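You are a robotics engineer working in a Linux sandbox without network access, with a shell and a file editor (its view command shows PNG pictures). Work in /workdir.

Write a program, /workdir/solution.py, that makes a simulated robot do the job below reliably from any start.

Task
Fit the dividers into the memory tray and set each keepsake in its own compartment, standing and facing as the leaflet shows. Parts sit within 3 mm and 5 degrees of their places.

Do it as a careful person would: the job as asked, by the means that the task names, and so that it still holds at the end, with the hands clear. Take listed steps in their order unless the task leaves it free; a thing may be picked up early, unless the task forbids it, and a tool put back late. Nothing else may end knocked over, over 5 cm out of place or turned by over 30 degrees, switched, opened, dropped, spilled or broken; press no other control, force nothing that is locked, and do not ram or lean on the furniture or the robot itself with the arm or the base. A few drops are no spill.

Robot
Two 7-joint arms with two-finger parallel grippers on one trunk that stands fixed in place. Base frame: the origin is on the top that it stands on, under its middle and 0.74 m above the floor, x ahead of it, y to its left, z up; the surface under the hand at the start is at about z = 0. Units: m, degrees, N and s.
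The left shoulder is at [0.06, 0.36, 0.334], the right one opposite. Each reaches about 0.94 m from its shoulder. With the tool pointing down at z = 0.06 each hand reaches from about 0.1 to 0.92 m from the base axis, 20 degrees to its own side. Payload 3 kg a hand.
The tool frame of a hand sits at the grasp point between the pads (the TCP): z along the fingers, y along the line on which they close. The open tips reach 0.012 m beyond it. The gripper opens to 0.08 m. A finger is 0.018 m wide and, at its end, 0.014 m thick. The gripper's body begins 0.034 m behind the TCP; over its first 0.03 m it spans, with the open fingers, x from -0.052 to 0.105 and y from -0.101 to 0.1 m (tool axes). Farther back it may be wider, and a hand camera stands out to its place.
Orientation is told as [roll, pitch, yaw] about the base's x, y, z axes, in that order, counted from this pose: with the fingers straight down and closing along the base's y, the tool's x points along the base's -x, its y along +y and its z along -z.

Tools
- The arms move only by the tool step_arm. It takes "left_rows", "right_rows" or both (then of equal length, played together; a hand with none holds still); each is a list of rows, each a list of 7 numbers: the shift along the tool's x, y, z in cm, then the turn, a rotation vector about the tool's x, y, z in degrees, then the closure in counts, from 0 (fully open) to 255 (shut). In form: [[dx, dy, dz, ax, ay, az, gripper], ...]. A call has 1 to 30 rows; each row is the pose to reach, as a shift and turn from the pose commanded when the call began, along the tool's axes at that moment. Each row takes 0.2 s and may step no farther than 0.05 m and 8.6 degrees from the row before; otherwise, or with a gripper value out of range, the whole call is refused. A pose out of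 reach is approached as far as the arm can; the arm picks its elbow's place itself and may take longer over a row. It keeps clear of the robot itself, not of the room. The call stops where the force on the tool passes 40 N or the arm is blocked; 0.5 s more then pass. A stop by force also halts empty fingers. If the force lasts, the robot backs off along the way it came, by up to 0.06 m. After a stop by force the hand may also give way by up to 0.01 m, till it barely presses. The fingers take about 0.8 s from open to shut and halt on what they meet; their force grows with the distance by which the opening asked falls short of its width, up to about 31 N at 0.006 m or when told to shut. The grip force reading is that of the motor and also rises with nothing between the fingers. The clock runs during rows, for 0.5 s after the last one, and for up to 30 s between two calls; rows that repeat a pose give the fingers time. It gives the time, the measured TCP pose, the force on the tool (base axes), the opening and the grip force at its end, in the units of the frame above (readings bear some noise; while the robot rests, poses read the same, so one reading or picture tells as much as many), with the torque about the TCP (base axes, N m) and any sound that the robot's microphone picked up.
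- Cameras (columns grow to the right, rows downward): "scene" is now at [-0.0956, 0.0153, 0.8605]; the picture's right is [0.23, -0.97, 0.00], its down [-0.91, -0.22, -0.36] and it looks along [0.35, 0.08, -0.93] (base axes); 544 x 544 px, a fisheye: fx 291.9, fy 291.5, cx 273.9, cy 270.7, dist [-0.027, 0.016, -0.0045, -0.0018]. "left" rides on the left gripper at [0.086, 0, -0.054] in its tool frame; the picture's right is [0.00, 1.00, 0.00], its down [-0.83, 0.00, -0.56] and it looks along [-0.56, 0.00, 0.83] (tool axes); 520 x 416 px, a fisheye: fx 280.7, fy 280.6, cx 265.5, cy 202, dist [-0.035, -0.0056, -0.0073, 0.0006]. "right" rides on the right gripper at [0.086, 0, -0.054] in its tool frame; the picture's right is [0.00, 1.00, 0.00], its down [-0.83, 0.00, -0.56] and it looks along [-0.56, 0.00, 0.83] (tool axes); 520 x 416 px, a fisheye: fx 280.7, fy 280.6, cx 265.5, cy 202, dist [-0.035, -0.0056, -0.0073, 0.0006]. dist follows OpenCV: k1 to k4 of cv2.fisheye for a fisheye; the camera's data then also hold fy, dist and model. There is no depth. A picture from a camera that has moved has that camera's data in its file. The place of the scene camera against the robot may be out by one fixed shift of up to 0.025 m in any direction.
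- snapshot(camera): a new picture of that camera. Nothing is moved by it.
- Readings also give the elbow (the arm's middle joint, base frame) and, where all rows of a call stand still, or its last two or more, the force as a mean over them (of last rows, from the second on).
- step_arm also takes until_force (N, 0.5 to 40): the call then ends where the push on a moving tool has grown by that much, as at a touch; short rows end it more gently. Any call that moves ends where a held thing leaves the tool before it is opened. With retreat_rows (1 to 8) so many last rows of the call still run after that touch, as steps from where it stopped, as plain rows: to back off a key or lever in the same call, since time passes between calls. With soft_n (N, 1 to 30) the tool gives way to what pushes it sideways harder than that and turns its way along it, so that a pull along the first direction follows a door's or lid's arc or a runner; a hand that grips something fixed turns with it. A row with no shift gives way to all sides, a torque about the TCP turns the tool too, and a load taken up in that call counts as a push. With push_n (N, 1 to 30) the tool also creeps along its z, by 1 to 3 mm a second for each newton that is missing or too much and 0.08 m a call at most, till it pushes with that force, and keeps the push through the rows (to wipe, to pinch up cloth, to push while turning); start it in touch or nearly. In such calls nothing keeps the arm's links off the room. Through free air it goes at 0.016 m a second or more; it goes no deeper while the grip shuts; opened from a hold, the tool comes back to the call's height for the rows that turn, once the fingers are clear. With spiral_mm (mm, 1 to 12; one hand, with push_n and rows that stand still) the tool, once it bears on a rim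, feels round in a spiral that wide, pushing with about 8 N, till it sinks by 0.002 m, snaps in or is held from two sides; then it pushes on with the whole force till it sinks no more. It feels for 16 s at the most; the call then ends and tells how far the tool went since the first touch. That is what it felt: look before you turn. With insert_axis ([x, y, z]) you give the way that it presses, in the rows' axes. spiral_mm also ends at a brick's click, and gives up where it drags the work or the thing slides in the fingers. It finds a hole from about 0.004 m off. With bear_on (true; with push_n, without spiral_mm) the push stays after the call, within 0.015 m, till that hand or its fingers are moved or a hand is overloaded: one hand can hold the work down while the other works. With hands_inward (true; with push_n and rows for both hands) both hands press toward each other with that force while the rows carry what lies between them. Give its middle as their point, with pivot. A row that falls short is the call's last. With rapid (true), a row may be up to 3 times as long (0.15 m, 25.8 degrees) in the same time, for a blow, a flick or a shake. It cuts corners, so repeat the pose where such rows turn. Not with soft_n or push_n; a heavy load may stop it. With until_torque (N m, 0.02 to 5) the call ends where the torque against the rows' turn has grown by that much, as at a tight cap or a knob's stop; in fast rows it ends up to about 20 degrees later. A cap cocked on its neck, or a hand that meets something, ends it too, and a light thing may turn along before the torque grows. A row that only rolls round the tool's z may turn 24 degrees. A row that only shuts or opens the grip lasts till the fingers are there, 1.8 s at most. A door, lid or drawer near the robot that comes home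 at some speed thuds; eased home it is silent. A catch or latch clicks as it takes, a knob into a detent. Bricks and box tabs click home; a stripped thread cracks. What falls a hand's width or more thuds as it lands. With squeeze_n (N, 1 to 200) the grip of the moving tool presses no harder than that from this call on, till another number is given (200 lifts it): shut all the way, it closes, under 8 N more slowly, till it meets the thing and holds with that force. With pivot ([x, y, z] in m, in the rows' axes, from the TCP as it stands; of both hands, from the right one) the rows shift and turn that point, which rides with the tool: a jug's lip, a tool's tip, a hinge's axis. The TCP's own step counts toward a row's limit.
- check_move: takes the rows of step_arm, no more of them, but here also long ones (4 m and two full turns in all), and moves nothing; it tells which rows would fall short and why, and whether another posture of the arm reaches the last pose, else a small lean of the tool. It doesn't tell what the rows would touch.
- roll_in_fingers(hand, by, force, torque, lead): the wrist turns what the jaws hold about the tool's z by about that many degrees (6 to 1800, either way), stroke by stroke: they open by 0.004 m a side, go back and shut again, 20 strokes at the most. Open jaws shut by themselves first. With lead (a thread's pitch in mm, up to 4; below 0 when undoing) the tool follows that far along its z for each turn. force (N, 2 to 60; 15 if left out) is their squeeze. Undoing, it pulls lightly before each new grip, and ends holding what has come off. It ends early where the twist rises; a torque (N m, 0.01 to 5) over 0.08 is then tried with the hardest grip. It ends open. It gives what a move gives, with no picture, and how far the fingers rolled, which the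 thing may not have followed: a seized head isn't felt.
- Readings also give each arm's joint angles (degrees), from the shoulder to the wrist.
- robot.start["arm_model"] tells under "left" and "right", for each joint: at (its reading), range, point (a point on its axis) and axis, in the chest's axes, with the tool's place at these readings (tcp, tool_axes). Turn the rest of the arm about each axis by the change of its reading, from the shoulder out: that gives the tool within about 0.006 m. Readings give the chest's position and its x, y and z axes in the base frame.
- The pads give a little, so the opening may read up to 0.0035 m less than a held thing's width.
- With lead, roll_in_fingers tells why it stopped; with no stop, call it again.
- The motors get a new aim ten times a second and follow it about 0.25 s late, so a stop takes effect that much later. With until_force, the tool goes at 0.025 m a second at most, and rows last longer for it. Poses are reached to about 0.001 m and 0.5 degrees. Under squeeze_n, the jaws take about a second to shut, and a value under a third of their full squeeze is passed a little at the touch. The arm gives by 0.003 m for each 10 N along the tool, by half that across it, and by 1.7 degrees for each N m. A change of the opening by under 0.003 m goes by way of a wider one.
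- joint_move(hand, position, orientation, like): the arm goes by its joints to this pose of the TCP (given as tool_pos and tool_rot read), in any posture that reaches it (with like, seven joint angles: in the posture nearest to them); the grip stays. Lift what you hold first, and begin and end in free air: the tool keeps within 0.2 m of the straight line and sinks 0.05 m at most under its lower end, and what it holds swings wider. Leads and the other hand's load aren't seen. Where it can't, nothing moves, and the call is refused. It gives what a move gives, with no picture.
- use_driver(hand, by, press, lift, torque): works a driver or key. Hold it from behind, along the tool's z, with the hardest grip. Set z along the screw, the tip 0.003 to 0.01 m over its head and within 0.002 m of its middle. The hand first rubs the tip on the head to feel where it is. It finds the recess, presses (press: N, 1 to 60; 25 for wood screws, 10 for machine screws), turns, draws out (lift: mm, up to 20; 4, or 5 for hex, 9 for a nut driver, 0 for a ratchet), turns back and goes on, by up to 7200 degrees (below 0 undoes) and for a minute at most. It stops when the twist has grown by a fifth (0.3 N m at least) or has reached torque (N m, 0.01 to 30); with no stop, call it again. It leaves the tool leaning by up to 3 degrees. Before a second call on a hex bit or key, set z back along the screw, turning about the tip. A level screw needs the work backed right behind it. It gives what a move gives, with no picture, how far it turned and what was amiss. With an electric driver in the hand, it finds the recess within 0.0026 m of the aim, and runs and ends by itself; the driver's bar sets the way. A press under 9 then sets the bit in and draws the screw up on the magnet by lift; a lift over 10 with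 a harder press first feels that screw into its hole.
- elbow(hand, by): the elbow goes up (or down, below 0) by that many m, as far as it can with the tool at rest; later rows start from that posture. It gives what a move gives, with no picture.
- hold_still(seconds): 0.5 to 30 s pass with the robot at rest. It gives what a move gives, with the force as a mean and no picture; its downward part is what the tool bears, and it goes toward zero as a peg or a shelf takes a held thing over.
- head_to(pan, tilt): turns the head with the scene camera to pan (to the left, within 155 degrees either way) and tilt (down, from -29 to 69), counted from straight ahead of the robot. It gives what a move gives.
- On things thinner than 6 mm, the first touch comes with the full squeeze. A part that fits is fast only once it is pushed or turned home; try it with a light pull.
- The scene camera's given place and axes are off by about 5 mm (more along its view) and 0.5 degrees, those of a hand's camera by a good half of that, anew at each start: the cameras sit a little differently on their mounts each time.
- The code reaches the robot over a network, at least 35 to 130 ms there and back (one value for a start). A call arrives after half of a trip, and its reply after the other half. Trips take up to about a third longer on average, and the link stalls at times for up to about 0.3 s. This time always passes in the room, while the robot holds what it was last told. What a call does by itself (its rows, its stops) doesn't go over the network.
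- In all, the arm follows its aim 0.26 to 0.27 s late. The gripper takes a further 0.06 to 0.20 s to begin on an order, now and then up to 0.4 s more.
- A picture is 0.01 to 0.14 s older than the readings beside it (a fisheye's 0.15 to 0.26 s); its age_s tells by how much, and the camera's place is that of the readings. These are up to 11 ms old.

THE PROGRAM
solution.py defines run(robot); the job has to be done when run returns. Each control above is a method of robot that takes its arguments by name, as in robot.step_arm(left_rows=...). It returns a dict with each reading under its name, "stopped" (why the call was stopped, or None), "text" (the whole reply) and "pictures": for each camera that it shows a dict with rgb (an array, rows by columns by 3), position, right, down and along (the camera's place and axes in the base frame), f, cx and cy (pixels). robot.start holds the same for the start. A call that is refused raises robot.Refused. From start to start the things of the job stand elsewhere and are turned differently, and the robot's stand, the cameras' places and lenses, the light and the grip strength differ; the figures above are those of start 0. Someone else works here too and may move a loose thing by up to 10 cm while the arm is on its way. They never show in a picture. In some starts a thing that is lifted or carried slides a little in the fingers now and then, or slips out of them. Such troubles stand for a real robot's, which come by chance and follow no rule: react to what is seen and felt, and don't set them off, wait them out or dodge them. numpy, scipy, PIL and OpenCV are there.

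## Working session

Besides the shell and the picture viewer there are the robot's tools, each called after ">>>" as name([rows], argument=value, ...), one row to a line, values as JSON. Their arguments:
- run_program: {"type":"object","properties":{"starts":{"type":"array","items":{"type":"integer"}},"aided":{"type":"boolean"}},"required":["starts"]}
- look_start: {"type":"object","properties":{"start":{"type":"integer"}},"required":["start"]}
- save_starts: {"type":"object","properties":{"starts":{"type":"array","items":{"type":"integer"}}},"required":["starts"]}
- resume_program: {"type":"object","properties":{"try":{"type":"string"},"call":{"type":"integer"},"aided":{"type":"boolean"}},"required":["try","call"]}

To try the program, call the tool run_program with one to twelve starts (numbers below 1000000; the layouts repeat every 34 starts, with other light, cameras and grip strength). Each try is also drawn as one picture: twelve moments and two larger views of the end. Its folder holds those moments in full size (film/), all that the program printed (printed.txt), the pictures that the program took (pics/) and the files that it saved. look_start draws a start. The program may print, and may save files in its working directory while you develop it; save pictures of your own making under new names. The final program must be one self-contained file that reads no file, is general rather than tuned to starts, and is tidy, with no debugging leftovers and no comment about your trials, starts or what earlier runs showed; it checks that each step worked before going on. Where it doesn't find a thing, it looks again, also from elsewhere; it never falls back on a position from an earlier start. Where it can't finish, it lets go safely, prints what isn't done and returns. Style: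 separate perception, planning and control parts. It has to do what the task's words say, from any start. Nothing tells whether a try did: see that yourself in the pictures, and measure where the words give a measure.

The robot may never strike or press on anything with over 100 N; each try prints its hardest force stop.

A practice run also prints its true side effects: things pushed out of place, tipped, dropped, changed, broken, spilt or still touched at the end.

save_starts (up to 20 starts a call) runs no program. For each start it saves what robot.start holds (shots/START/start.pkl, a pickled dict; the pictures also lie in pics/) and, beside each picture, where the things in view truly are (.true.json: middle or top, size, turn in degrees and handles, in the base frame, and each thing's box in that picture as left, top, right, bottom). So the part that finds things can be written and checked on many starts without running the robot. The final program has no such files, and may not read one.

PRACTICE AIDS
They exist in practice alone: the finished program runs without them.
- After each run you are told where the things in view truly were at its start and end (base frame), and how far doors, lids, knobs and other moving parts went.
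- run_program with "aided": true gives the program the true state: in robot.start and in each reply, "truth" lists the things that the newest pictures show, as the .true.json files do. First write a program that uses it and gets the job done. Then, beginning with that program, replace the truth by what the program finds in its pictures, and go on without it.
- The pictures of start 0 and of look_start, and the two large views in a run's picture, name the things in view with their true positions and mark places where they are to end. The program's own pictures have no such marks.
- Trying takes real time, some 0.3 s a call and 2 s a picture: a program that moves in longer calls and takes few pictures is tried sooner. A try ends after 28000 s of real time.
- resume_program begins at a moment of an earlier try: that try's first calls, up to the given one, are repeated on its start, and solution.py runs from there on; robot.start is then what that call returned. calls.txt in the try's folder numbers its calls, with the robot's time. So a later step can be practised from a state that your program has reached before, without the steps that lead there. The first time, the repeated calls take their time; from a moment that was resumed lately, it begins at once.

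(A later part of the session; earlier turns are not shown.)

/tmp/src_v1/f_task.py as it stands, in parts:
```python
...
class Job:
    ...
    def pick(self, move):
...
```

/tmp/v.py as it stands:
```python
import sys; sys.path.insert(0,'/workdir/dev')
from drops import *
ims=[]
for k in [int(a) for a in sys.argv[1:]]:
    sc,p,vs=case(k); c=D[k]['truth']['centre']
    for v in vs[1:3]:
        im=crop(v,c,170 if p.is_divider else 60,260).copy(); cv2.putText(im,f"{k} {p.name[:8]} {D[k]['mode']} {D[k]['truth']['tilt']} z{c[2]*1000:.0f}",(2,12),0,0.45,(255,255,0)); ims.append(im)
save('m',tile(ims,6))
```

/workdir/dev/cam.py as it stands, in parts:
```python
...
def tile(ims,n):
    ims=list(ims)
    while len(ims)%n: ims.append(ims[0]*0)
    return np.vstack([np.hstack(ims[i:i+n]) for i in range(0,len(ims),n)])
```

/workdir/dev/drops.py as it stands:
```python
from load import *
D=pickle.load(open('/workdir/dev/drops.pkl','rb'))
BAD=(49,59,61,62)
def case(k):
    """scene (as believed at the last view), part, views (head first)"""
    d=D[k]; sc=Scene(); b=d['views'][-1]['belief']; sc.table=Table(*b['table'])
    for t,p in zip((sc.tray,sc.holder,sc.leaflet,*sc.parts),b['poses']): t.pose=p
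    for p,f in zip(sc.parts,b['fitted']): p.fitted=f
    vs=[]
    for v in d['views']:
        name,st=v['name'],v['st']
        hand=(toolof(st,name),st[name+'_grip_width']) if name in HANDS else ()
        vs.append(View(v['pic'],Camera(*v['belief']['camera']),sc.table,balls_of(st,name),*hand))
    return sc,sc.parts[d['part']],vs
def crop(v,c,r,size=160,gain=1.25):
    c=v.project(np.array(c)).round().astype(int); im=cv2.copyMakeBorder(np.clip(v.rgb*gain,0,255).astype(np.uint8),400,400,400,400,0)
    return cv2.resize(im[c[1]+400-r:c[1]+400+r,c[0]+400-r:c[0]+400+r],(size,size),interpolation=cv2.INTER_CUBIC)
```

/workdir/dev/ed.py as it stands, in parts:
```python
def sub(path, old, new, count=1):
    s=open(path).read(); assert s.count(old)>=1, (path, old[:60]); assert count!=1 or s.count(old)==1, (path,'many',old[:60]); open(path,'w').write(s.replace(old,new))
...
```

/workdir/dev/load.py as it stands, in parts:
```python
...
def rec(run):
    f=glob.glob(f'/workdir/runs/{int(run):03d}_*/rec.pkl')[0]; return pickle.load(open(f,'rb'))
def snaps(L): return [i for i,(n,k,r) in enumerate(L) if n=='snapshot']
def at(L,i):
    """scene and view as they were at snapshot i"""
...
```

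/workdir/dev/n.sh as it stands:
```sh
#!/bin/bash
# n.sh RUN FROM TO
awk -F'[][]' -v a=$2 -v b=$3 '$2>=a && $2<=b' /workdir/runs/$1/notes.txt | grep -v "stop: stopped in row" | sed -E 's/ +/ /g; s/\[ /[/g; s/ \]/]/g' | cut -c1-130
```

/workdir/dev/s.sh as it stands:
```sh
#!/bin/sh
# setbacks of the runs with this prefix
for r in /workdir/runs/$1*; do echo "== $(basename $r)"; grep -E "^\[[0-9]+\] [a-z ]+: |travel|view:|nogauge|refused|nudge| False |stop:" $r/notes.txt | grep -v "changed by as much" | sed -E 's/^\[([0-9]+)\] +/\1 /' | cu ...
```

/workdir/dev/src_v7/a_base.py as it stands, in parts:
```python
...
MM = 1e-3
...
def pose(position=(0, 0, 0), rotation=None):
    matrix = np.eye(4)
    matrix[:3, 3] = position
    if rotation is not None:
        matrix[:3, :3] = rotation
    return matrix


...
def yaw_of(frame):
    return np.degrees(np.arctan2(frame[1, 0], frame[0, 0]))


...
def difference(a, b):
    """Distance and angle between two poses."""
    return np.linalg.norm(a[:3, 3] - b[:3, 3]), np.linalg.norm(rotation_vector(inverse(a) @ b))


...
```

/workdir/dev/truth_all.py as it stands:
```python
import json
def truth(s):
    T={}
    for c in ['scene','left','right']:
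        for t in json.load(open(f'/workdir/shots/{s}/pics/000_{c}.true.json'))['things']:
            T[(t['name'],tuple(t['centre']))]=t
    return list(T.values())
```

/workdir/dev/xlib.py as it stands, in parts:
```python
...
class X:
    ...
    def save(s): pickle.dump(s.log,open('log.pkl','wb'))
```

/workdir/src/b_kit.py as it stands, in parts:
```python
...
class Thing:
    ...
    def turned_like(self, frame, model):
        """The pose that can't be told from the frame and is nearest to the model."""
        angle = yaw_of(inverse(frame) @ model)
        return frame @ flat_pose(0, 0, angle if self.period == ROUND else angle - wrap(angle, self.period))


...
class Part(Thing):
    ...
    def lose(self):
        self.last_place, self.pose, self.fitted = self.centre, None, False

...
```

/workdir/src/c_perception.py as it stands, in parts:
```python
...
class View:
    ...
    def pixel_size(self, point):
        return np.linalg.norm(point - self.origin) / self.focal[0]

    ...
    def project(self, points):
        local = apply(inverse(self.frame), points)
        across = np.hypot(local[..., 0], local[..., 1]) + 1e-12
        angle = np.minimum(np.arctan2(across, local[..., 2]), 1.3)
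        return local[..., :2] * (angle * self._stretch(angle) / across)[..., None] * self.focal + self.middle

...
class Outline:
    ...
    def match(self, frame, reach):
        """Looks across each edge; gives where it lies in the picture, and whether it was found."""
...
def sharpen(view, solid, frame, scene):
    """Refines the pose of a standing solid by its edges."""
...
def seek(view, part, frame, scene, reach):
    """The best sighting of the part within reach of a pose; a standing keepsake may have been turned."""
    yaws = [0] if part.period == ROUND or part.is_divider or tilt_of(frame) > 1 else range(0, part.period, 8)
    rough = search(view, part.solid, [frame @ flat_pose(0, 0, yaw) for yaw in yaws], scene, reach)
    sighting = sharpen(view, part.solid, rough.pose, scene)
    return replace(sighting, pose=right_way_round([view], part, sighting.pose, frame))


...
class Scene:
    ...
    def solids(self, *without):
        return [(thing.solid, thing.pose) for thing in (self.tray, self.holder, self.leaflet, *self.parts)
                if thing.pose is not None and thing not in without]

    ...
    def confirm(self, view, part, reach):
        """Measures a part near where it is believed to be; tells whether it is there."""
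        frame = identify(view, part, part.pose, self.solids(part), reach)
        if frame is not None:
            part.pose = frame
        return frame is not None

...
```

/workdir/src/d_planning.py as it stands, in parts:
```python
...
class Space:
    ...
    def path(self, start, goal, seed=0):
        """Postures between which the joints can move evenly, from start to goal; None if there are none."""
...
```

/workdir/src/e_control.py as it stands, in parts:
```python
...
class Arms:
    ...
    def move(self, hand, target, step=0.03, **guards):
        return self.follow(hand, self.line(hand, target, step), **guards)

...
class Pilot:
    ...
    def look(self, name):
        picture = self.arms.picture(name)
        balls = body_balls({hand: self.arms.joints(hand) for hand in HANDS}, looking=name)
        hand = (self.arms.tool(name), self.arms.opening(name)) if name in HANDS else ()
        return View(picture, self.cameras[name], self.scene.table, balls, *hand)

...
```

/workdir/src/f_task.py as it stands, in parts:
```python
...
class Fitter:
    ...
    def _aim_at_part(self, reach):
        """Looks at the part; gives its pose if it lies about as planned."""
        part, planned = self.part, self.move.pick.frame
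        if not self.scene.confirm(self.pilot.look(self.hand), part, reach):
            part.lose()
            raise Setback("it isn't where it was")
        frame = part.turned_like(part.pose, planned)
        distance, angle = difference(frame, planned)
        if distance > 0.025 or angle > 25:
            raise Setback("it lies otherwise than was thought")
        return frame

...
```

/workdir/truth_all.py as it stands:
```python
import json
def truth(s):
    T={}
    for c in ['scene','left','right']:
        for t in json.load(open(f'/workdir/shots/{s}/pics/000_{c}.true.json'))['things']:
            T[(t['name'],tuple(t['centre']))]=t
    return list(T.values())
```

```bash
cd /workdir && cat dev/load.py; cat dev/t_see.py | head -40; cat dev/t_loc2.py; cat dev/ed.py
```

```text
import pickle,sys,time,glob,os,json
sys.path.insert(0,'/workdir/dev')
for f in sorted(glob.glob('/workdir/src/*.py')): exec(compile(open(f).read(),f,'exec'))
from cam import save,tile
from truth_all import truth
np.set_printoptions(suppress=True,linewidth=160,precision=4)
SH={'memory tray':TRAY,'long divider':LONG_DIVIDER,'short divider':SHORT_DIVIDER,'beach photo block':BEACH_PHOTO,'yellow star':STAR,'toy lighthouse':LIGHTHOUSE,'toy boat':BOAT,'brass compass':COMPASS,'toy beach hut':HUT,'sand bottle':BOTTLE,'sunset photo block':SUNSET_PHOTO,'toy pail':PAIL,'heart keepsake':HEART,'tray leaflet':LEAFLET,'divider holder':HOLDER}
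SYM={'yellow star':72,'toy lighthouse':1,'toy boat':180,'brass compass':90,'toy beach hut':180,'sand bottle':1,'toy pail':1,'long divider':180,'short divider':180,'divider holder':180}
def tpose(t): return flat_pose(*t['centre'][:2],t['yaw'],t['foot_top_z'][0])
def toolof(st,h): return pose(st[h+'_tool_pos'],Rotation.from_euler('xyz',st[h+'_tool_rot'],degrees=True).as_matrix()@np.diag([-1.,1,-1]))
NOB=np.zeros((0,4))
def overlay(v,items,crop=None,zoom=3,gain=1.3,scene=()):
    im=np.clip(v.rgb*gain,0,255).astype(np.uint8)
    o=np.zeros(2)
    if crop is not None:
        c,r=crop; c=v.project(np.array(c)).round().astype(int); o=c-r
        im=cv2.copyMakeBorder(im,400,400,400,400,0)[max(0,o[1]+400):o[1]+400+2*r,max(0,o[0]+400):o[0]+400+2*r]
        if im.shape[:2]!=(2*r,2*r): im=np.zeros((2*r,2*r,3),np.uint8)
    im=cv2.resize(im,None,fx=zoom,fy=zoom,interpolation=cv2.INTER_CUBIC)
    for k,(s,f) in enumerate(items):
        ol=Outline(v,s,f,list(scene)); P=ol.points[ol.match(f,2)[1]]
        for p in v.project(apply(f,P)): cv2.circle(im,tuple((((p-o+.5)*zoom-.5)*16).astype(int)),11,[(0,255,0),(255,0,255)][k%2],-1,cv2.LINE_AA,4)
    return im
def balls_of(st,own=None): return body_balls({h:st[h+'_joint angles'] for h in HANDS},own)
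def draw(v,items,zoom=2,gain=1.2):
    im=cv2.resize(np.clip(v.rgb*gain,0,255).astype(np.uint8),None,fx=zoom,fy=zoom,interpolation=cv2.INTER_CUBIC)
    for s,f in items:
        for p in v.project(apply(f,s.edge_points)): cv2.circle(im,tuple((((p+.5)*zoom-.5)*16).astype(int)),7,(0,255,0),-1,cv2.LINE_AA,4)
    return im
NAMES={'beach photo':'beach photo block','star':'yellow star','lighthouse':'toy lighthouse','boat':'toy boat','compass':'brass compass','heart':'heart keepsake','beach hut':'toy beach hut','sand bottle':'sand bottle','sunset photo':'sunset photo block','pail':'toy pail','long divider':'long divider','short divider':'short divider','tray':'memory tray','leaflet':'tray leaflet'}
def rec(run):
    f=glob.glob(f'/workdir/runs/{int(run):03d}_*/rec.pkl')[0]; return pickle.load(open(f,'rb'))
def snaps(L): return [i for i,(n,k,r) in enumerate(L) if n=='snapshot']
def at(L,i):
    """scene and view as they were at snapshot i"""
    n,k,r=L[i]; name=k['camera']; sc=Scene(); cam=Camera()
    b=r.get('belief')
    if b:
        sc.table=Table(*b['table']); cam=Camera(*b['camera'])
        for t,p in zip((sc.tray,sc.holder,sc.leaflet,*sc.parts),b['poses']): t.pose=p
        for p,f in zip(sc.parts,b['fitted']): p.fitted=f
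    st={}
    for _,_,q in L[:i+1]:
        if isinstance(q,dict): st.update(q)
    hand=(toolof(st,name),st[name+'_grip_width']) if name in HANDS else ()
    return sc,View(r['pictures'][name],cam,sc.table,balls_of(st,name),*hand)
def pics(L,idx,n=3,name='m',gain=1.2):
    ims=[]
    for i in idx:
        im=np.clip(list(L[i][2]['pictures'].values())[0]['rgb']*gain,0,255).astype(np.uint8)
        im=cv2.resize(im,(520,416)).copy(); cv2.putText(im,str(i),(5,15),0,0.5,(255,255,0)); ims.append(im)
    save(name,tile(ims,n))
def recs(pat):
    return [(os.path.basename(os.path.dirname(f)),pickle.load(open(f,'rb'))) for f in sorted(glob.glob(f'/workdir/runs/{pat}*/rec.pkl'))]
def truth_at(L,i):
    return L[i][2].get('truth') or []
def true_error(part,t,tray):
    """error of a truth entry against the part's place: x,y,z mm in the place's frame, yaw"""
    P=flat_pose(*tray['centre'][:2],tray['yaw'])@part.place
    T=flat_pose(*t['centre'][:2],t['yaw'],t['foot_top_z'][0])@pose((0,-0.0019 if part.name=='star' else 0,0))
    e=inverse(P)@T
    return e[:3,3]*1000,(0 if part.period==ROUND else wrap(yaw_of(e),part.period)),t.get('tilt',0)
def judge(T):
    tray=[t for t in T if t['name']=='memory tray'][0]; out=[]
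    for p in leaflet_steps():
        c=[true_error(p,t,tray) for t in T if t['name']==NAMES[p.name]]
        if not c: out.append(p.name[:7]+' ?'); continue
        e,y,tl=min(c,key=lambda q:np.linalg.norm(q[0]))
        bad=np.hypot(*e[:2])>2.6 or abs(y)>4.4 or abs(e[2])>1.5 or tl>3
        out.append(('!!' if bad else '')+f"{p.name[:7]} {e[0]:.1f},{e[1]:.1f}"+(f",z{e[2]:.0f}" if abs(e[2])>.6 else '')+(f" {y:.0f}°" if abs(y)>.9 else '')+(f" t{tl}" if tl else ''))
    return ' | '.join(out)
__name__='x'
exec(open('/workdir/dev/t_slide.py').read())
OFF={'star':0.0019,'heart':0.0}
bypart={}
for n,L in recs(sys.argv[1]):
    acc={}; k=0
    for line in open(f'runs/{n}/notes.txt'):
        if 'calibrated' in line: print(line.strip()[:140])
        m=re.match(r'\[(\d+)\] (\S.*?) (left|right) [\d.]+ (True|False) Grip',line)
        if m: name,hand,k=m[2],m[3],0
        m=re.match(r'\[(\d+)\]   see (.*?) \[(.*?)\] (\S+)',line)
        if m and m[2]!='tray':
            k+=1
            if k>2: continue
            i=int(m[1]); p=np.array(m[3].split(),float)*MM; yaw=float(m[4]); tool=toolof(state(L,i),hand)
            T=[t for t in truth_at(L,i) if t['name']==NAMES[name]]
            if not T: continue
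            t=min(T,key=lambda t:np.linalg.norm(np.array(t['centre'])-p)); P=tpose(t)@pose((0,-OFF.get(name,0),0))
            e=(p-P[:3,3])*1000; e[2]=0
            acc.setdefault((hand,k),[]).append(e@tool[:3,:3]); bypart.setdefault((name,k),[]).append([*(e@tool[:3,:3])[:2],*(e@P[:3,:3])[:2]])
    print(n,*(f'{h}{k}: {np.mean(v,0)[:2].round(2)}±{np.std(v,0)[:2].round(1)}' for (h,k),v in sorted(acc.items())))
for name in NAMES:
    if (name,1) in bypart: print(f'{name:14s}',*(f'tool{np.mean(bypart[name,k],0)[:2].round(1)} own{np.mean(bypart[name,k],0)[2:].round(1)}' for k in (1,2)))
exec(open('/workdir/dev/load.py').read())
import re,io,contextlib
def case(f):
    name,line,packs=pickle.load(open(f,'rb'))
    sv=[at(p,0) for p in packs]; sc=sv[0][0]; views=[v for _,v in sv]
    part=[p for p in sc.parts if p.name==name and p.pose is None][0]
    with contextlib.redirect_stdout(io.StringIO()): spots=sc.suspects(views[0],part)
    aim=apply(views[-1].tool,CAMERA_PLACE+(0.18+part.solid.radius/2)*CAMERA_AXIS)
    spot=min(spots,key=lambda s:np.linalg.norm(s[:3,3]-aim)) if len(views)>1 else spots[0]
    return sc,views,part,spot,line
if __name__=='__main__':
  for f in sorted(sum((glob.glob(f'/tmp/loc/{p}*') for p in sys.argv[1:]),[])):
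    try: sc,views,part,spot,line=case(f)
    except Exception as e: print(f,e); continue
    b=io.StringIO()
    with contextlib.redirect_stdout(b): r=locate(views,part,spot,sc.solids(part))
    z=lambda s:re.sub(r' +',' ',s.split('locate ')[1].strip())
    old,new=z(line),z(b.getvalue())
    same=old.split(' c')[0]==new.split(' c')[0]
    print(os.path.basename(f)[:-4].replace('start',''),'OK' if r is not None else '--',new,'' if same else '   WAS '+old.split('[')[1],flush=True)
def sub(path, old, new, count=1):
    s=open(path).read(); assert s.count(old)>=1, (path, old[:60]); assert count!=1 or s.count(old)==1, (path,'many',old[:60]); open(path,'w').write(s.replace(old,new))
def between(path, start, end, new):
    s=open(path).read(); i=s.index(start); j=s.index(end,i) if end else len(s); open(path,'w').write(s[:i]+new+s[j:])
A,K,R,P,L,C,T=['/workdir/src/'+n+'.py' for n in ('a_base','b_kit','b_robot','c_perception','d_planning','e_control','f_task')]
```

```bash
cd /workdir && cat src/b_kit.py
```

```text
# ======================================================================================
# The kit
# ======================================================================================

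# Colours of upward faces as a camera without a colour cast sees them beside the mat.
PAINTS = {
    "mat": (61, 80, 101), "walnut": (90, 68, 51), "lining": (184, 172, 150), "slot": (45, 34, 24),
    "pink": (174, 128, 143), "card": (70, 92, 124), "beech": (152, 128, 100), "oak": (100, 76, 55),
    "paper": (165, 160, 155), "white": (180, 176, 168), "navy": (42, 62, 108), "sky": (105, 134, 161),
    "sea": (67, 109, 117), "sand": (156, 136, 111), "orange": (148, 88, 56), "dusk": (70, 55, 66),
    "glow": (144, 98, 70), "yellow": (177, 148, 47), "red": (145, 48, 51), "teal": (40, 88, 90),
    "green": (62, 108, 62), "purple": (46, 30, 70), "brass": (106, 93, 56), "needle": (42, 44, 48),
    "glass": (134, 117, 90), "cork": (108, 82, 58), "hidden": (0, 0, 0),
}
PAINT_NAMES = list(PAINTS)
MAT, PAPER, HIDDEN = map(PAINT_NAMES.index, ("mat", "paper", "hidden"))

PITCH = 62          # from one compartment to the next, mm
FLOOR, RIM = 10, 34  # heights of the tray's floor and of its rim and fitted dividers, mm
DEPTH = RIM - FLOOR
SLOT_WIDTH, SLOT_DEPTH = 4.8, 4.6
END_IN_SLOT = 4     # so far a fitted divider reaches into either slot, mm
GROOVES = (-84, -42, 0, 42, 84)   # across the holder, mm
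GROOVE_FLOOR, RIB_TOP = 6, 15
SHIFT_ALLOWED, TURN_ALLOWED = 3 * MM, 5   # how far from its place a part may sit


def print_on(paint, outline, height, layer=1):
    """A flat print on a top face."""
    return paint, prism(outline, height - 0.5, height + 0.03 * layer)


def rectangle(x, y):
    return list(product(x, y))


def tray_solid(slots):
    half, deep = SLOT_WIDTH / 2, SLOT_DEPTH
    pieces = [("lining", box((-122, 122), (-91, 91), (0, FLOOR))),
              print_on("pink", rectangle((-58, -4), (35, 89)), FLOOR),
              print_on("card", rectangle((66, 120), (-89, -35)), FLOOR)]
    for s in (-1, 1):
        pieces += [("walnut", box((-135, 135), (91 * s, 104 * s), (0, RIM))),
                   ("walnut", box((122 * s, 135 * s), (-91, 91), (0, RIM)))]
        if slots:
            pieces += [("slot", box((x - half, x + half), (90.97 * s, (91 + deep) * s), (FLOOR, RIM + 0.03)))
                       for x in (-PITCH, 0, PITCH)]
            pieces += [("slot", box((121.97 * s, (122 + deep) * s), (y - half, y + half), (FLOOR, RIM + 0.03)))
                       for y in (-PITCH / 2, PITCH / 2)]
    return Solid(*pieces, spacing=3)


def divider_solid(length, notches, whole, notched):
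    """A strip that is whole over one range of heights and notched over the other."""
    ends = [-length / 2, *(x + side for x in notches for side in (-2.4, 2.4)), length / 2]
    teeth = [("beech", box(ends[i:i + 2], (-2, 2), notched)) for i in range(0, len(ends), 2)]
    return Solid(("beech", box((-length / 2, length / 2), (-2, 2), whole)), *teeth, spacing=2)


def holder_solid(loaded):
    pieces = [("oak", box((-60, 60), (y + 2.5 * s, y + 9 * s), (GROOVE_FLOOR, RIB_TOP)))
              for y in GROOVES for s in (-1, 1)]
    if loaded:
        pieces += [("beech", box((-95, 95), (y - 2, y + 2), (GROOVE_FLOOR, GROOVE_FLOOR + 24))) for y in GROOVES]
    return Solid(("oak", box((-60, 60), (-100, 100), (0, GROOVE_FLOOR))), *pieces, spacing=4)


def photo_solid(frame_paint, x, y, bands):
    """A framed photo of half sizes x and y; bands are (paint, lower edge, upper edge)."""
    return Solid((frame_paint, box((-x, x), (-y, y), (1.4, 17.3))),
                 print_on("white", rectangle((2 - x, x - 2), (2 - y, y - 2)), 17.8),
                 *(print_on(paint, rectangle((4.5 - x, x - 4.5), edges), 17.8, 2) for paint, *edges in bands))


def pointed(paint, angles, tip, root, spread, bottom, top):
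    """Kites from the middle outward, such as the points of a star."""
    def at(radius, angle):
        return radius * np.cos(np.radians(angle)), radius * np.sin(np.radians(angle))
    return [(paint, prism([(0, 0), at(root, a - spread), at(tip, a), at(root, a + spread)], bottom, top))
            for a in angles]


HALF_HEART = [(0, -15.5), (4.5, -10.3), (13.5, -2.5), (17.3, 2.5), (19, 8), (17.8, 13), (14.3, 16.3),
              (9, 17.4), (4, 15.5), (0, 10)]

TRAY = tray_solid(slots=True)
HOLDER, LOADED_HOLDER = holder_solid(loaded=False), holder_solid(loaded=True)
LEAFLET = Solid(("paper", np.vstack([box((-210, 210), (-96, 96), (0,)), box((-210, 210), (38, 42), (265,))])),
                spacing=10)
LONG_DIVIDER = divider_solid(252, (-PITCH, 0, PITCH), whole=(0, 12), notched=(12, 24))
SHORT_DIVIDER = divider_solid(190, (-PITCH / 2, PITCH / 2), whole=(12, 24), notched=(0, 12))

# The keepsakes as they show in pictures, where their lowest millimetre is lost in shadow.
BEACH_PHOTO = photo_solid("navy", 21.8, 16.8, [("sand", -12.3, -7), ("sea", -7, 2), ("sky", 2, 12.3)])
SUNSET_PHOTO = photo_solid("orange", 16.8, 21.8, [("dusk", -17.3, -3), ("glow", -3, 9), ("dusk", 9, 17.3)])
STAR = Solid(*pointed("yellow", range(90, 450, 72), 20, 10.8, 36, 1.3, 16.5))
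HEART = Solid(*(("red", prism([(s * x, y) for x, y in HALF_HEART], 0.5, 16.5)) for s in (-1, 1)))
COMPASS = Solid(("brass", lathe((17.8, 0.8), (17.8, 15.4), (16.6, 17))), print_on("white", circle(15.1), 17),
                *pointed("needle", range(0, 360, 90), 14.3, 3.3, 45, 16.5, 17.06))
BOAT = Solid(("teal", prism([(-20.5, 0), (20.5, 0), *rectangle((-10, 10), (-10.7, 10.7))], 1.3, 14)),
             ("white", box((-8, 8), (-6, 6), (14, 23.2))), ("teal", lathe((3, 23.2), (3, 30.7), sides=10)))
HUT = Solid(("green", np.vstack([box((-14.9, 14.9), (-13.8, 13.8), (1.1, 22.8)), box((0,), (-13.8, 13.8), (33.6,))])),
            ("white", box((-5, 5), (-14, 14), (1.1, 19))))
PAIL = Solid(("purple", lathe((12.4, 0.6), (16.4, 27.4))))
BOTTLE = Solid(("glass", lathe((12.2, 0.6), (12.4, 24.1), (7, 31))),
               ("glass", lathe((6.8, 31), (6.8, 36), sides=16)),
               ("cork", lathe((5.7, 36), (6.1, 41.6), sides=16)))
LIGHTHOUSE = Solid(("white", lathe((13, 0.7), (12, 8.2), sides=16)), ("red", lathe((12, 8.2), (11.2, 16.2), sides=16)),
                   ("white", lathe((11.2, 16.2), (9.7, 32), sides=16)), ("white", lathe((11, 32), (11, 34.2), sides=16)),
                   ("red", lathe((5.5, 34.2), (5.5, 40.6), sides=12)), ("red", lathe((7.8, 40.6), (0.2, 46.8), sides=12)))

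ROUND = 45   # the period of a round thing: the steps in which grips on it are tried


@dataclass(frozen=True)
class Grip:
    """A way to hold a thing, in its own frame (mm): the pads close along y turned by angle."""
    width: float
    tips: float      # height of the fingertips over the thing's base
    angle: float = 0
    x: float = 0
    y: float = 0
    cost: float = 0  # of a grip that is only second best


@dataclass(eq=False)
class Thing:
    name: str
    solid: Solid
    period: int = 360    # the turn after which it looks the same
    pose: np.ndarray = None

    @property
    def centre(self):
        return apply(self.pose, self.solid.centre)

    @property
    def stands(self):
        return tilt_of(self.pose) < (15 if self.solid.is_long else 6)

    def covers(self, point, margin=0.0):
        """Whether a point lies over the thing, or within the margin of it."""
        return np.all(np.abs(apply(inverse(self.pose), point)[:2]) < self.solid.high[:2] + margin)

    def alike(self, frame):
        """The poses that can't be told from this one."""
        return [frame @ flat_pose(0, 0, angle) for angle in range(0, 360, self.period)]

    def turned_like(self, frame, model):
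        """The pose that can't be told from the frame and is nearest to the model."""
        angle = yaw_of(inverse(frame) @ model)
        return frame @ flat_pose(0, 0, angle if self.period == ROUND else angle - wrap(angle, self.period))


@dataclass(eq=False)
class Part(Thing):
    place: np.ndarray = None    # in the tray's frame
    grips: tuple = ()
    draggable: bool = False     # it is squat and has a level top, by which the fingertips can drag it
    warm_patch: np.ndarray = None   # points of a photo's print that are warmer in colour than those opposite
    fitted: bool = False
    last_place: np.ndarray = field(default_factory=lambda: np.array([0.35, 0.0, 0.0]))   # while its pose is unknown

    def lose(self):
        self.last_place, self.pose, self.fitted = self.centre, None, False

    @property
    def is_divider(self):
        return self.solid in (LONG_DIVIDER, SHORT_DIVIDER)

    def face_up(self, frame):
        """The pose, or the one turned over if that is more upright and the part is the same on both faces."""
        if self.solid in (STAR, HEART) and tilt_of(frame) > 90:
            return frame @ pose((0, 0, 2 * self.solid.centre[2]), turn("y", 180))
        return frame


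def leaflet_steps():
    """The parts, in the order in which the leaflet has them fitted."""
    def part(name, solid, period, column, row, *grips, yaw=0, **traits):
        place = flat_pose(column * PITCH * MM, row * PITCH * MM, yaw, FLOOR * MM)
        if 180 % period:
            grips += tuple(replace(grip, angle=grip.angle + 180) for grip in grips)
        return Part(name, solid, period, place=place, grips=grips, **traits)

    def along_top(*places):
        return [Grip(4, tips, x=x, cost=cost + more) for x, cost in places for tips, more in ((11, 0), (17, 7))]

    long_grips = along_top((0, 0), (-40, 2), (40, 3), (-93, 5), (93, 6))
    short_grips = along_top((-8, 0), (-62, 3), (62, 5))
    return [
        *(part("long divider", LONG_DIVIDER, 180, 0, row, *long_grips) for row in (0.5, -0.5)),
        *(part("short divider", SHORT_DIVIDER, 180, column, 0, *short_grips, yaw=90) for column in (-1, 0, 1)),
        part("beach photo", BEACH_PHOTO, 360, -1.5, 1, Grip(34, 7), Grip(44, 7, 90, cost=0.5), draggable=True,
             warm_patch=box(range(-12, 13, 2), (-11, -9.5, -8), [17.8]) * MM),
        part("star", STAR, 72, 0.5, 1, Grip(35, 6.5, y=2.5), draggable=True),
        part("lighthouse", LIGHTHOUSE, ROUND, 1.5, 1, Grip(22, 16), Grip(22, 26, cost=5)),
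        part("boat", BOAT, 180, -1.5, 0, Grip(12, 16), Grip(16, 16, 90, cost=1), Grip(21.4, 7, cost=1),
             Grip(12, 18.2, cost=3), Grip(6, 26, cost=8)),
        part("compass", COMPASS, 90, -0.5, 0, *(Grip(36, 6.5, angle) for angle in (0, 30, 60)), draggable=True),
        part("heart", HEART, 360, 0.5, 0, Grip(33, 6.5, 41, -3.3, 3.8), Grip(33, 6.5, -41, 3.3, 3.8),
             Grip(38, 6.5, 90, y=7, cost=1), Grip(33, 6.5, y=1, cost=2), draggable=True),
        part("beach hut", HUT, 180, 1.5, 0, Grip(28, 26), Grip(30, 12, 90, cost=6)),
        part("sand bottle", BOTTLE, ROUND, -1.5, -1, Grip(24.6, 9), Grip(13.6, 31.5, cost=5)),
        part("sunset photo", SUNSET_PHOTO, 360, -0.5, -1, Grip(34, 7, 90), Grip(44, 7, cost=0.5), draggable=True,
             warm_patch=box(range(-2, 11), (4, 5.5, 7), [17.8]) * MM),
        part("pail", PAIL, ROUND, 0.5, -1, Grip(33, 18.5), draggable=True),
    ]
```

```bash
cd /workdir && cat > dev/t_id.py <<'EOF'
exec(open('/workdir/dev/load.py').read())
import re,io,contextlib
n_all=0
for d in sorted(sum((glob.glob(f'/workdir/runs/{p}*') for p in sys.argv[1:]),[])):
    L=pickle.load(open(d+'/rec.pkl','rb'))
    for l in open(d+'/notes.txt'):
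        m=re.match(r'\[(\d+)\]   see (.*?) \[(.*?)\] (\S+)',l)
        if not m: continue
        i=int(m[1]); p=np.array(m[3].split(),float)*MM
        if L[i][0]!='snapshot': continue
        sc,v=at(L,i)
        parts=[q for q in sc.parts if q.name==m[2] and q.pose is not None]
        if not parts: continue
        part=min(parts,key=lambda q:np.linalg.norm(q.pose[:3,3]-p))
        if part.is_divider: continue
        n_all+=1
        a=seek(v,part,part.pose,sc.solids(part),0.025); b=sharpen(v,part.solid,part.pose,sc.solids(part))
        dd,an=difference(part.turned_like(a.pose,b.pose),b.pose)
        if (dd>0.0008 or an>3) and (b.merit>0.85*a.merit or b.edge_share>a.edge_share):
            f=lambda s:f"{(s.pose[:2,3]*1000).round(1)} {yaw_of(s.pose):.0f} c{s.clarity:.1f} e{s.edge_share:.2f} m{s.merit*1e3:.2f}"
            print(os.path.basename(d)[9:],i,part.name,'|',f(a),'|',f(b),flush=True)
    del L
print(n_all)
EOF
export OMP_NUM_THREADS=1 OPENBLAS_NUM_THREADS=1; (python dev/t_id.py 031 > /tmp/a.txt &  python dev/t_id.py 030 > /tmp/b.txt; wait); cat /tmp/a.txt /tmp/b.txt
```

```text
157 536 compass | [ 447.6 -220.9] 126 c-4.3 e0.07 m-0.32 | [ 476.6 -198.1] 55 c-4.7 e0.02 m-0.17
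158 586 sunset photo | [ 222.3 -141.2] -64 c3.3 e0.95 m6.01 | [ 222.3 -141.2] 116 c3.2 e0.93 m5.56
159 592 sunset photo | [ 257.1 -172. ] -127 c4.0 e0.94 m7.07 | [ 257.1 -172. ] 53 c3.6 e0.92 m6.28
162 583 sunset photo | [ 192.5 -315. ] -32 c3.2 e0.94 m7.58 | [ 192.5 -315. ] 148 c3.1 e0.92 m7.28
164 404 boat | [  96.5 -234.3] 151 c2.3 e0.51 m1.40 | [ 100.5 -238.5] 122 c2.7 e0.80 m2.07
164 413 boat | [  98.6 -235. ] -40 c2.5 e0.43 m1.21 | [ 100.6 -237.5] -61 c2.8 e0.66 m1.78
164 420 boat | [  97.1 -234.2] 145 c2.5 e0.44 m1.27 | [ 100.6 -237.4] 120 c2.9 e0.72 m2.01
164 427 boat | [  99.5 -236.4] -48 c2.7 e0.42 m1.22 | [ 100.9 -237.6] -59 c2.9 e0.68 m1.90
164 434 boat | [  96.9 -234. ] 148 c2.4 e0.45 m1.25 | [ 100.5 -238.6] 121 c2.8 e0.77 m2.04
164 441 boat | [  98.7 -235.9] 135 c2.5 e0.50 m1.37 | [ 100.8 -237.6] 121 c2.8 e0.64 m1.75
164 448 boat | [ 100.6 -237.9] 127 c2.6 e0.62 m1.64 | [ 100.8 -238.6] 123 c2.6 e0.78 m1.99
306
151 561 sunset photo | [ 416.9 -173.7] -81 c3.7 e0.94 m6.63 | [ 416.9 -173.7] 99 c3.3 e0.94 m5.78
153 609 sunset photo | [530.1  82.7] -55 c3.9 e0.94 m6.83 | [530.1  82.8] 125 c3.6 e0.94 m6.19
156 601 sunset photo | [ 398.9 -136.9] -124 c4.0 e0.92 m6.96 | [ 398.9 -136.9] 56 c3.7 e0.92 m6.42
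171 291 beach photo | [109.9 -14.7] 82 c2.2 e0.48 m3.19 | [104.2 -19.1] 172 c2.5 e0.79 m4.48
171 355 beach photo | [110.  -14.7] 82 c2.3 e0.48 m3.41 | [104.2 -19.3] 172 c2.8 e0.77 m4.92
171 440 beach photo | [109.8 -14.6] 82 c2.2 e0.48 m3.28 | [104.  -19.2] 171 c2.5 e0.75 m4.31
171 540 beach photo | [109.9 -15. ] 82 c2.4 e0.51 m3.72 | [104.1 -19.4] 172 c2.9 e0.81 m5.35
171 760 sunset photo | [177.2  14.5] -152 c3.9 e0.93 m7.24 | [177.2  14.5] 28 c3.6 e0.94 m6.63
171 1326 beach photo | [108.7 -25.3] 82 c2.6 e0.44 m3.68 | [104.4 -19.3] 171 c3.3 e0.68 m5.20
171 1419 beach photo | [108.6 -25.1] 82 c2.6 e0.46 m3.82 | [104.3 -19.2] 172 c3.3 e0.74 m5.60
172 555 sunset photo | [245.  -72.5] -135 c3.4 e0.92 m5.88 | [245.  -72.5] 45 c3.2 e0.94 m5.73
175 586 sunset photo | [  20.9 -100.9] -141 c3.9 e0.95 m6.28 | [  20.9 -100.9] 39 c3.4 e0.96 m5.56
177 564 beach hut | [ 450.5 -103.3] -135 c-2.3 e0.04 m-0.13 | [ 474.3 -130. ] 55 c-5.0 e0.06 m-0.44
177 662 sunset photo | [180.7 -18.7] -36 c3.9 e0.93 m6.96 | [180.8 -18.6] 144 c3.6 e0.94 m6.40
178 547 sunset photo | [   5.7 -136.2] 114 c4.0 e0.96 m6.85 | [   5.7 -136.2] -67 c3.6 e0.97 m6.26
289
```

```bash
cd /workdir && cp -r src dev/src_v8 && cd dev && python - <<'EOF'
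from ed import *
sub(P,"""    sighting = sharpen(view, part.solid, rough.pose, scene)
    return replace""","""    sighting = max(sharpen(view, part.solid, guess, scene) for guess in (rough.pose, frame))
    return replace""")
sub(T,"""        if not self.scene.confirm(self.pilot.look(self.hand), part, reach):
            part.lose()
""","""        if not self.scene.confirm(self.pilot.look(self.hand), part, reach):
            self.planner.refused.append((self.hand, self.move.pick.hover))
            part.lose()
""")
EOF
cd /workdir; dev/n.sh 031_start160 0 330 | grep -B14 -A12 nogauge | head -80
```

```text
[193] short divider right 7.4 True 4 [-64. 0. 23.] 15 15 0
[200] see short divider [291.3 454.4 6.] 81.52 c2.5 v0.99 e0.99
[206] gripped 0.0032 0.004 [-0.8 0.4 -0.5]
[212] tray [359.8 128.1] -89.41 0.88
[216] level [9.8 7.1 23.4 9.8 7.3 23.4] [-0.4 -0.5 0.3] [0.03 0.03 0.06]
[221] gauge [5.5 7.7 20.5 4. 6.9 43.7] [0.4 -0.5 -0.5] [0.03 -0.04 0.]
[222] tray [360. 127.5] -89.44 0.81
[222] offset -0.8
[225] over [0.9 -0.9 27.1 0.6 -0.8 38.7] [-0.7 0.2 -0.5] [-0. -0.01 -0.02]
[226] end0 0 [0.1 -1.4 23.2 -0.1 -1.3 32.5] [0.3 0.6 2.9] [0. 0.39 0.02]
[227] end0 2 [-0.9 -1.4 20.4 -1.1 -0.9 30.3] [0.1 -1. 3.] [-0.04 0.33 0.06]
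[228] end0 3.5 [0.3 -0.8 17.6 0. -1. 27.9] [0.3 -0. 1.2] [0.02 0.22 -0.1]
[231] tray [360. 127.6] -89.4 0.86
[235] level [8.9 5.8 25.4 8.9 6.2 24.7] [-0.1 0. 0.1] [-0.02 -0.02 -0.02]
[239] nogauge [-6.9 5.9 21.7 -8.2 6.2 44.5] [0.3 0.9 -0.4] [-0.03 -0.03 0.]
[239] short divider: it doesn't find the tray's wall
[243] tray [360.1 127.7] -89.46 0.88
[247] level [9.6 7.7 24.5 9.6 7.6 24.1] [0.7 0.1 0.2] [-0.01 -0.05 -0.01]
[251] nogauge [-4.8 7. 18.2 -6.4 6.5 42.4] [0.2 0.4 0.4] [-0.02 0. 0.]
[251] short divider: it doesn't find the tray's wall
[271] see short divider [380.3 -360.7 0.] -179.9 c4.6 v1.00 e0.99
[271] short divider left 3.7 True 4 [-8. 0. 23.] 0 0 0
[274] see short divider [381.4 -360.3 0.] 179.93 c4.8 v1.00 e0.97
[277] see short divider [380.6 -360.5 0.] -0.08 c4.8 v1.00 e0.83
[281] gripped 0.0031 0.004 [-0.1 0.4 -0.4]
[288] tray [360.9 127.7] -89.33 0.84
[292] level [9.9 8. 23.5 9.9 7.7 23.5] [0.3 -0. 0.2] [0.02 -0.01 -0.03]
[297] gauge [4.7 6.1 20.5 3.2 6.5 44.3] [0.8 -0.4 0.3] [0.01 -0.02 0.02]
[298] tray [360.8 127.7] -89.36 0.8
[298] offset -0.3
[301] over [1.7 -0.3 27.5 1.3 -0.7 40.1] [-0.3 0.1 -0.6] [-0.01 -0.03 0.01]
```

```bash
cd /workdir && grep -n "heart" runs/031_start157/notes.txt | cut -c1-150; grep "heart" runs/031_start158/notes.txt | cut -c1-150; cat dev/v.py
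```

```text
226:[578] heart right 7.6 True 33 [-5.  2. 19.] 15 15 0
227:[581]   see heart [ 338.8 -308.5   -0. ] 154.99 c4.4 v1.00 e0.90
228:[584]   see heart [ 338.9 -308.4   -0. ] 154.93 c4.4 v1.00 e0.91
231:[590] heart: it slipped out of the fingers
234:[603]   locate heart [ 421.  -319.4    8.5] -146 tilt 0 c4.3 v0.88 e0.84 s-0.5 4
235:[603] heart right 6.3 True 33 [-3.  4. 19.] 0 0 0
236:[606]   see heart [ 420.1 -318.8   -0. ] -144.88 c4.0 v1.00 e0.91
237:[609]   see heart [ 419.9 -318.6   -0. ] -145.13 c3.7 v1.00 e0.86
248:[631]   error heart [ 2.6 -0.   0. ] [ 0.  0. -0.] 0.89 0.89
249:[631] heart nudge right 0.6
251:[634]   error heart [2.5 0.  0. ] [0.  0.  0.6] 0.84 0.84
255:[642]   error heart [0.3 0.7 0. ] [ 0.   0.  -0.3] 0.83 0.83
339:[814]   error heart [0.2 0.6 0. ] [ 0.   0.  -0.7] 0.78 0.78
[472] heart left 6.6 True 33 [-3.  4. 19.] 0 0 0
[479]   see heart [ 381.3 -346.7    0. ] 93.12 c2.8 v1.00 e0.85
[482]   see heart [ 381.2 -346.9    0. ] 93.01 c3.9 v1.00 e0.78
[504]   error heart [1.4 0.4 0. ] [ 0.  0. -4.] 0.84 0.84
[504] heart nudge right 1.0
[510]   error heart [0.8 0.8 0. ] [ 0.   0.  -6.8] 0.83 0.83
[518]   error heart [0.6 0.8 0. ] [0.  0.  0.2] 0.84 0.84
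[694]   error heart [0.3 0.4 0. ] [0.  0.  0.2] 0.8 0.8
"""python v.py RUN:a-b RUN:a-b ... : tiles the snapshots in these call ranges"""
from load import *
ims=[]
for arg in sys.argv[1:]:
    run,rs=arg.split(':'); L=pickle.load(open(f'/workdir/runs/{run}/rec.pkl','rb'))
    for r in rs.split(','):
        a,b=(list(map(int,r.split('-')))*2)[:2] if '-' in r else (int(r),)*2
        for i in snaps(L):
            if a<=i<=b:
                im=cv2.resize(np.clip(list(L[i][2]['pictures'].values())[0]['rgb']*1.2,0,255).astype(np.uint8),(520,416)).copy(); cv2.putText(im,run[-3:]+' '+str(i),(5,15),0,0.5,(255,255,0)); ims.append(im)
    del L
save('m',tile(ims[:12],3)); print(len(ims))
```

```bash
cd /workdir && cat > dev/t_hf.py <<'EOF'
exec(open('/workdir/dev/load.py').read())
L=pickle.load(open('/workdir/runs/031_start157/rec.pkl','rb'))
ims=[]
S=snaps(L)
for i,c in [(581,(338.8,-308.5)),(584,(338.8,-308.5)),([s for s in S if s>584][0],(338.8,-308.5)),(606,(420,-318.8)),(609,(420,-318.8)),([s for s in S if s>609][0],(420,-318.8))]+[(s,(420,-318.8)) for s in S if 595<s<=603][-3:]:
    sc,v=at(L,i); p=np.array([*c,8])*MM
    r=int(0.028/v.pixel_size(p)); u=v.project(p).round().astype(int)
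    im=cv2.copyMakeBorder(np.clip(v.rgb*1.4,0,255).astype(np.uint8),200,200,200,200,0)[u[1]+200-r:u[1]+200+r,u[0]+200-r:u[0]+200+r]
    im=cv2.resize(im,(420,420),interpolation=cv2.INTER_CUBIC); cv2.putText(im,str(i),(5,15),0,0.5,(255,255,0)); ims.append(im)
save('m',tile(ims,3))
EOF
python dev/t_hf.py
```

```text
(no output)
```

View /workdir/pics/m.png

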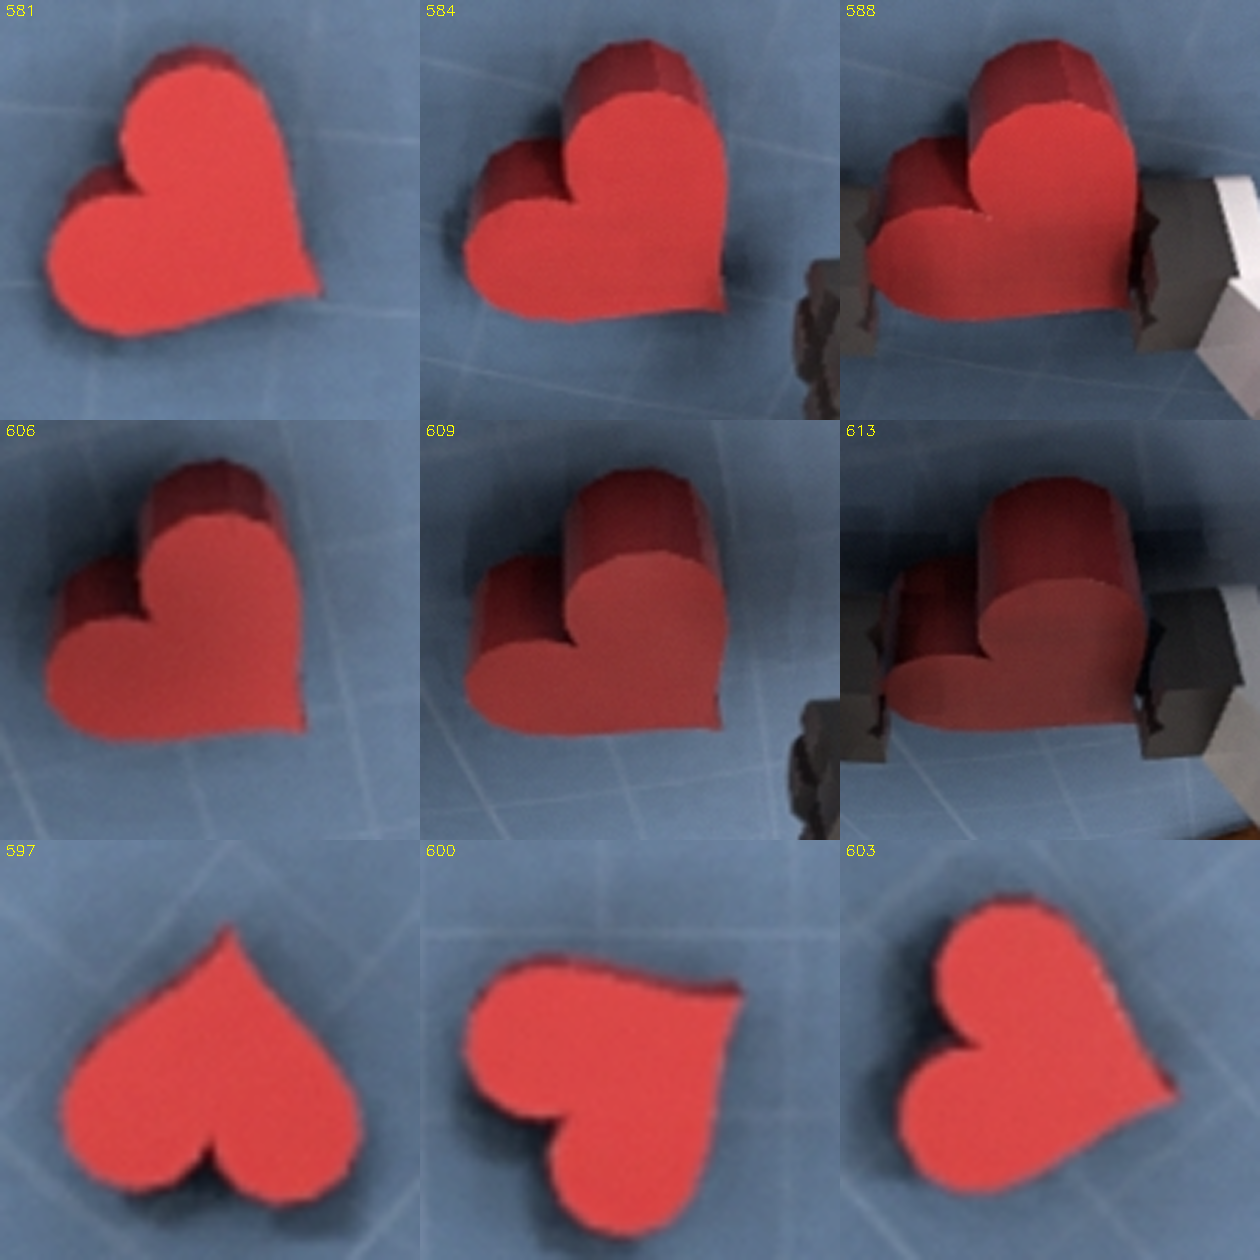

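```bash
cd /workdir && dev/s.sh 030_start183; grep -n "divider" runs/030_start183/notes.txt | cut -c1-140 | head -30; cat dev/t_hang.py; cat dev/c.py
```

```text
== 030_start183
56 long divider: it slipped out of the fingers
57 stop: stopped (left hand): the held thing left the tool; the commanded pose is now the measured one
57 travel: the left arm met something on its way
57 long divider: the left arm met something on its way
(x2) 85 long divider: no hand can get at it
91 long divider left -0.1 False 4 [114.   0.   6.] 0 0 180
274 stop: stopped (left hand): the held thing left the tool; the commanded pose is now the measured one
275 travel: it slipped out of the fingers
275 short divider: it slipped out of the fingers
294 beach hut right 9.7 False 30 [-0. -2. 24.] 15 15 0
325 sand bottle right 2.3 False 25 [ 0.  0. 21.] 0 0 0
353 lighthouse left 2.8 False 22 [ 2.  0. 28.] 15 15 0
366 stop: stopped in row 8 (left hand): the held thing left the tool; the commanded pose is now the measured one
367 short divider: it slipped out of the fingers
3:[44]   see long divider [395.  493.8   6. ] 68.63 c3.0 v0.93 e0.80
4:[44] long divider left 5.6 True 4 [ 0.  0. 23.] 0 0 0
5:[47]   see long divider [394.5 492.1   6. ] 68.59 c2.5 v0.92 e0.97
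6:[50]   see long divider [394.6 492.5   6. ] -111.43 c2.1 v0.87 e0.89
8:[56] long divider: it slipped out of the fingers
11:[57] long divider: the left arm met something on its way
14:[73]   locate long divider [249.7 584.   18. ] 69 tilt 0 c-0.8 v0.66 e0.57 4
16:[85]   locate long divider [374.9 507.7  20.5] 66 tilt 180 c2.6 v0.95 e0.96 4
17:[85] long divider: no hand can get at it
18:[88]   see long divider [356.1 509.4   6. ] 68.63 c3.1 v0.93 e0.83
19:[88] long divider: no hand can get at it
20:[91]   see long divider [374.9 507.6  32.5] 65.72 c2.5 v1.00 e0.93
21:[91] long divider left -0.1 False 4 [114.   0.   6.] 0 0 180
22:[94]   see long divider [375.3 508.4  32.5] 65.65 c2.3 v1.00 e0.99
23:[97]   see long divider [374.8 507.   32.5] 65.71 c2.0 v0.57 e0.99
45:[157]   error long divider [-0.5  0.2  0. ] [0.  0.  0.1] 0.95 0.9
46:[163]   see long divider [356.  509.6   6. ] 68.63 c3.0 v0.93 e0.81
47:[163] long divider right 9.3 True 4 [95.  0. 23.] 15 15 0
48:[170]   see long divider [355.8 508.3   6. ] 68.62 c2.8 v0.55 e0.99
49:[173]   see long divider [355.9 508.2   6. ] -111.38 c2.3 v0.55 e0.98
65:[207]   error long divider [ 0.3 -0.3  0. ] [ 0.  0. -0.] 0.88 0.87
66:[213]   see short divider [238.6 554.9   6. ] 68.62 c2.4 v0.91 e0.74
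67:[213] short divider left 8.1 True 4 [-64.   0.  23.] 15 15 0
68:[216]   see short divider [238.3 554.3   6. ] 68.55 c2.1 v1.00 e0.99
69:[219]   see short divider [238.1 553.3   6. ] -111.43 c1.6 v1.00 e0.92
86:[256]   error short divider [-0.   0.2  0. ] [ 0.  0. -0.] 0.99 0.92
87:[262]   see short divider [278.  539.5   6. ] 68.65 c2.5 v0.91 e0.70
88:[262] short divider left 9.0 True 4 [-62.   0.  23.] 0 0 0
89:[265]   see short divider [277.3 538.9   6. ] 68.47 c2.4 v1.00 e1.00
90:[268]   see short divider [277.2 538.7   6. ] -111.48 c2.3 v0.83 e1.00
exec(open('/workdir/dev/load.py').read())
import re
for d in sorted(sum((glob.glob(f'/workdir/runs/{p}*') for p in sys.argv[1:]),[])):
    L=pickle.load(open(d+'/rec.pkl','rb')); S=snaps(L); out=[]
    txt=open(d+'/notes.txt').read()
    for m in re.finditer(r'\[(\d+)\] (long|short) divider (left|right) \S+ True 4 \[ *(\S+) +\S+ +(\S+) *\] (\d+)',txt):
        g=re.search(r'\[(\d+)\]   gripped',txt[m.end():]); i=[s for s in S if s>int(g[1])][0]
        sc,v=at(L,i)
        if v.tool is None or m[6]!='0' or L[i][1]['camera']!=m[3]: continue
        solid=LONG_DIVIDER if m[2]=='long' else SHORT_DIVIDER
        held=inverse(hold_of(Grip(4,float(m[5])-12,x=float(m[4])))); sol=sc.solids()
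        pitches=np.arange(-60,21,4.); sup=[]
        for a in pitches:
            f=v.tool@pose(rotation=turn('y',a))@held; sup.append(Outline(v,solid,f,sol).support(f[None]@twists(np.array([[0,y,0,0,0,w] for y in (-.0006,-.0003,0,.0003,.0006) for w in (-.01,-.005,0,.005,.01)]))).max())
        f,share=fit_edges([v],solid,v.tool@held,sol,np.array([.0002,.0005,.002,0,.03,.02]),v.tool,(3,2,2))
        out.append(f"{m[2][0]}{m[4]} {pitches[np.argmax(sup)]:.0f}° e{share:.2f} {rotation_vector(inverse(v.tool)@f@inverse(held))[1]:.0f}")
    print(os.path.basename(d)[-3:],' | '.join(out),flush=True); del L
"""python c.py RUN a b hand: the calls"""
from load import *
L=pickle.load(open(f'/workdir/runs/{sys.argv[1]}/rec.pkl','rb')); h=sys.argv[4]
for i in range(int(sys.argv[2]),int(sys.argv[3])):
    n,k,r=L[i]
    if isinstance(r,dict) and h+'_tool_pos' in r: print(i,n,r['t'],np.array(r[h+'_tool_pos'])*1000,r[h+'_tool_rot'],r[h+'_force'],r[h+'_moment'],r[h+'_grip_width'],(r.get('stopped') or '')[:50],[v for q,v in r.items() if 'sound' in q or 'heard' in q])
    else: print(i,n)
```

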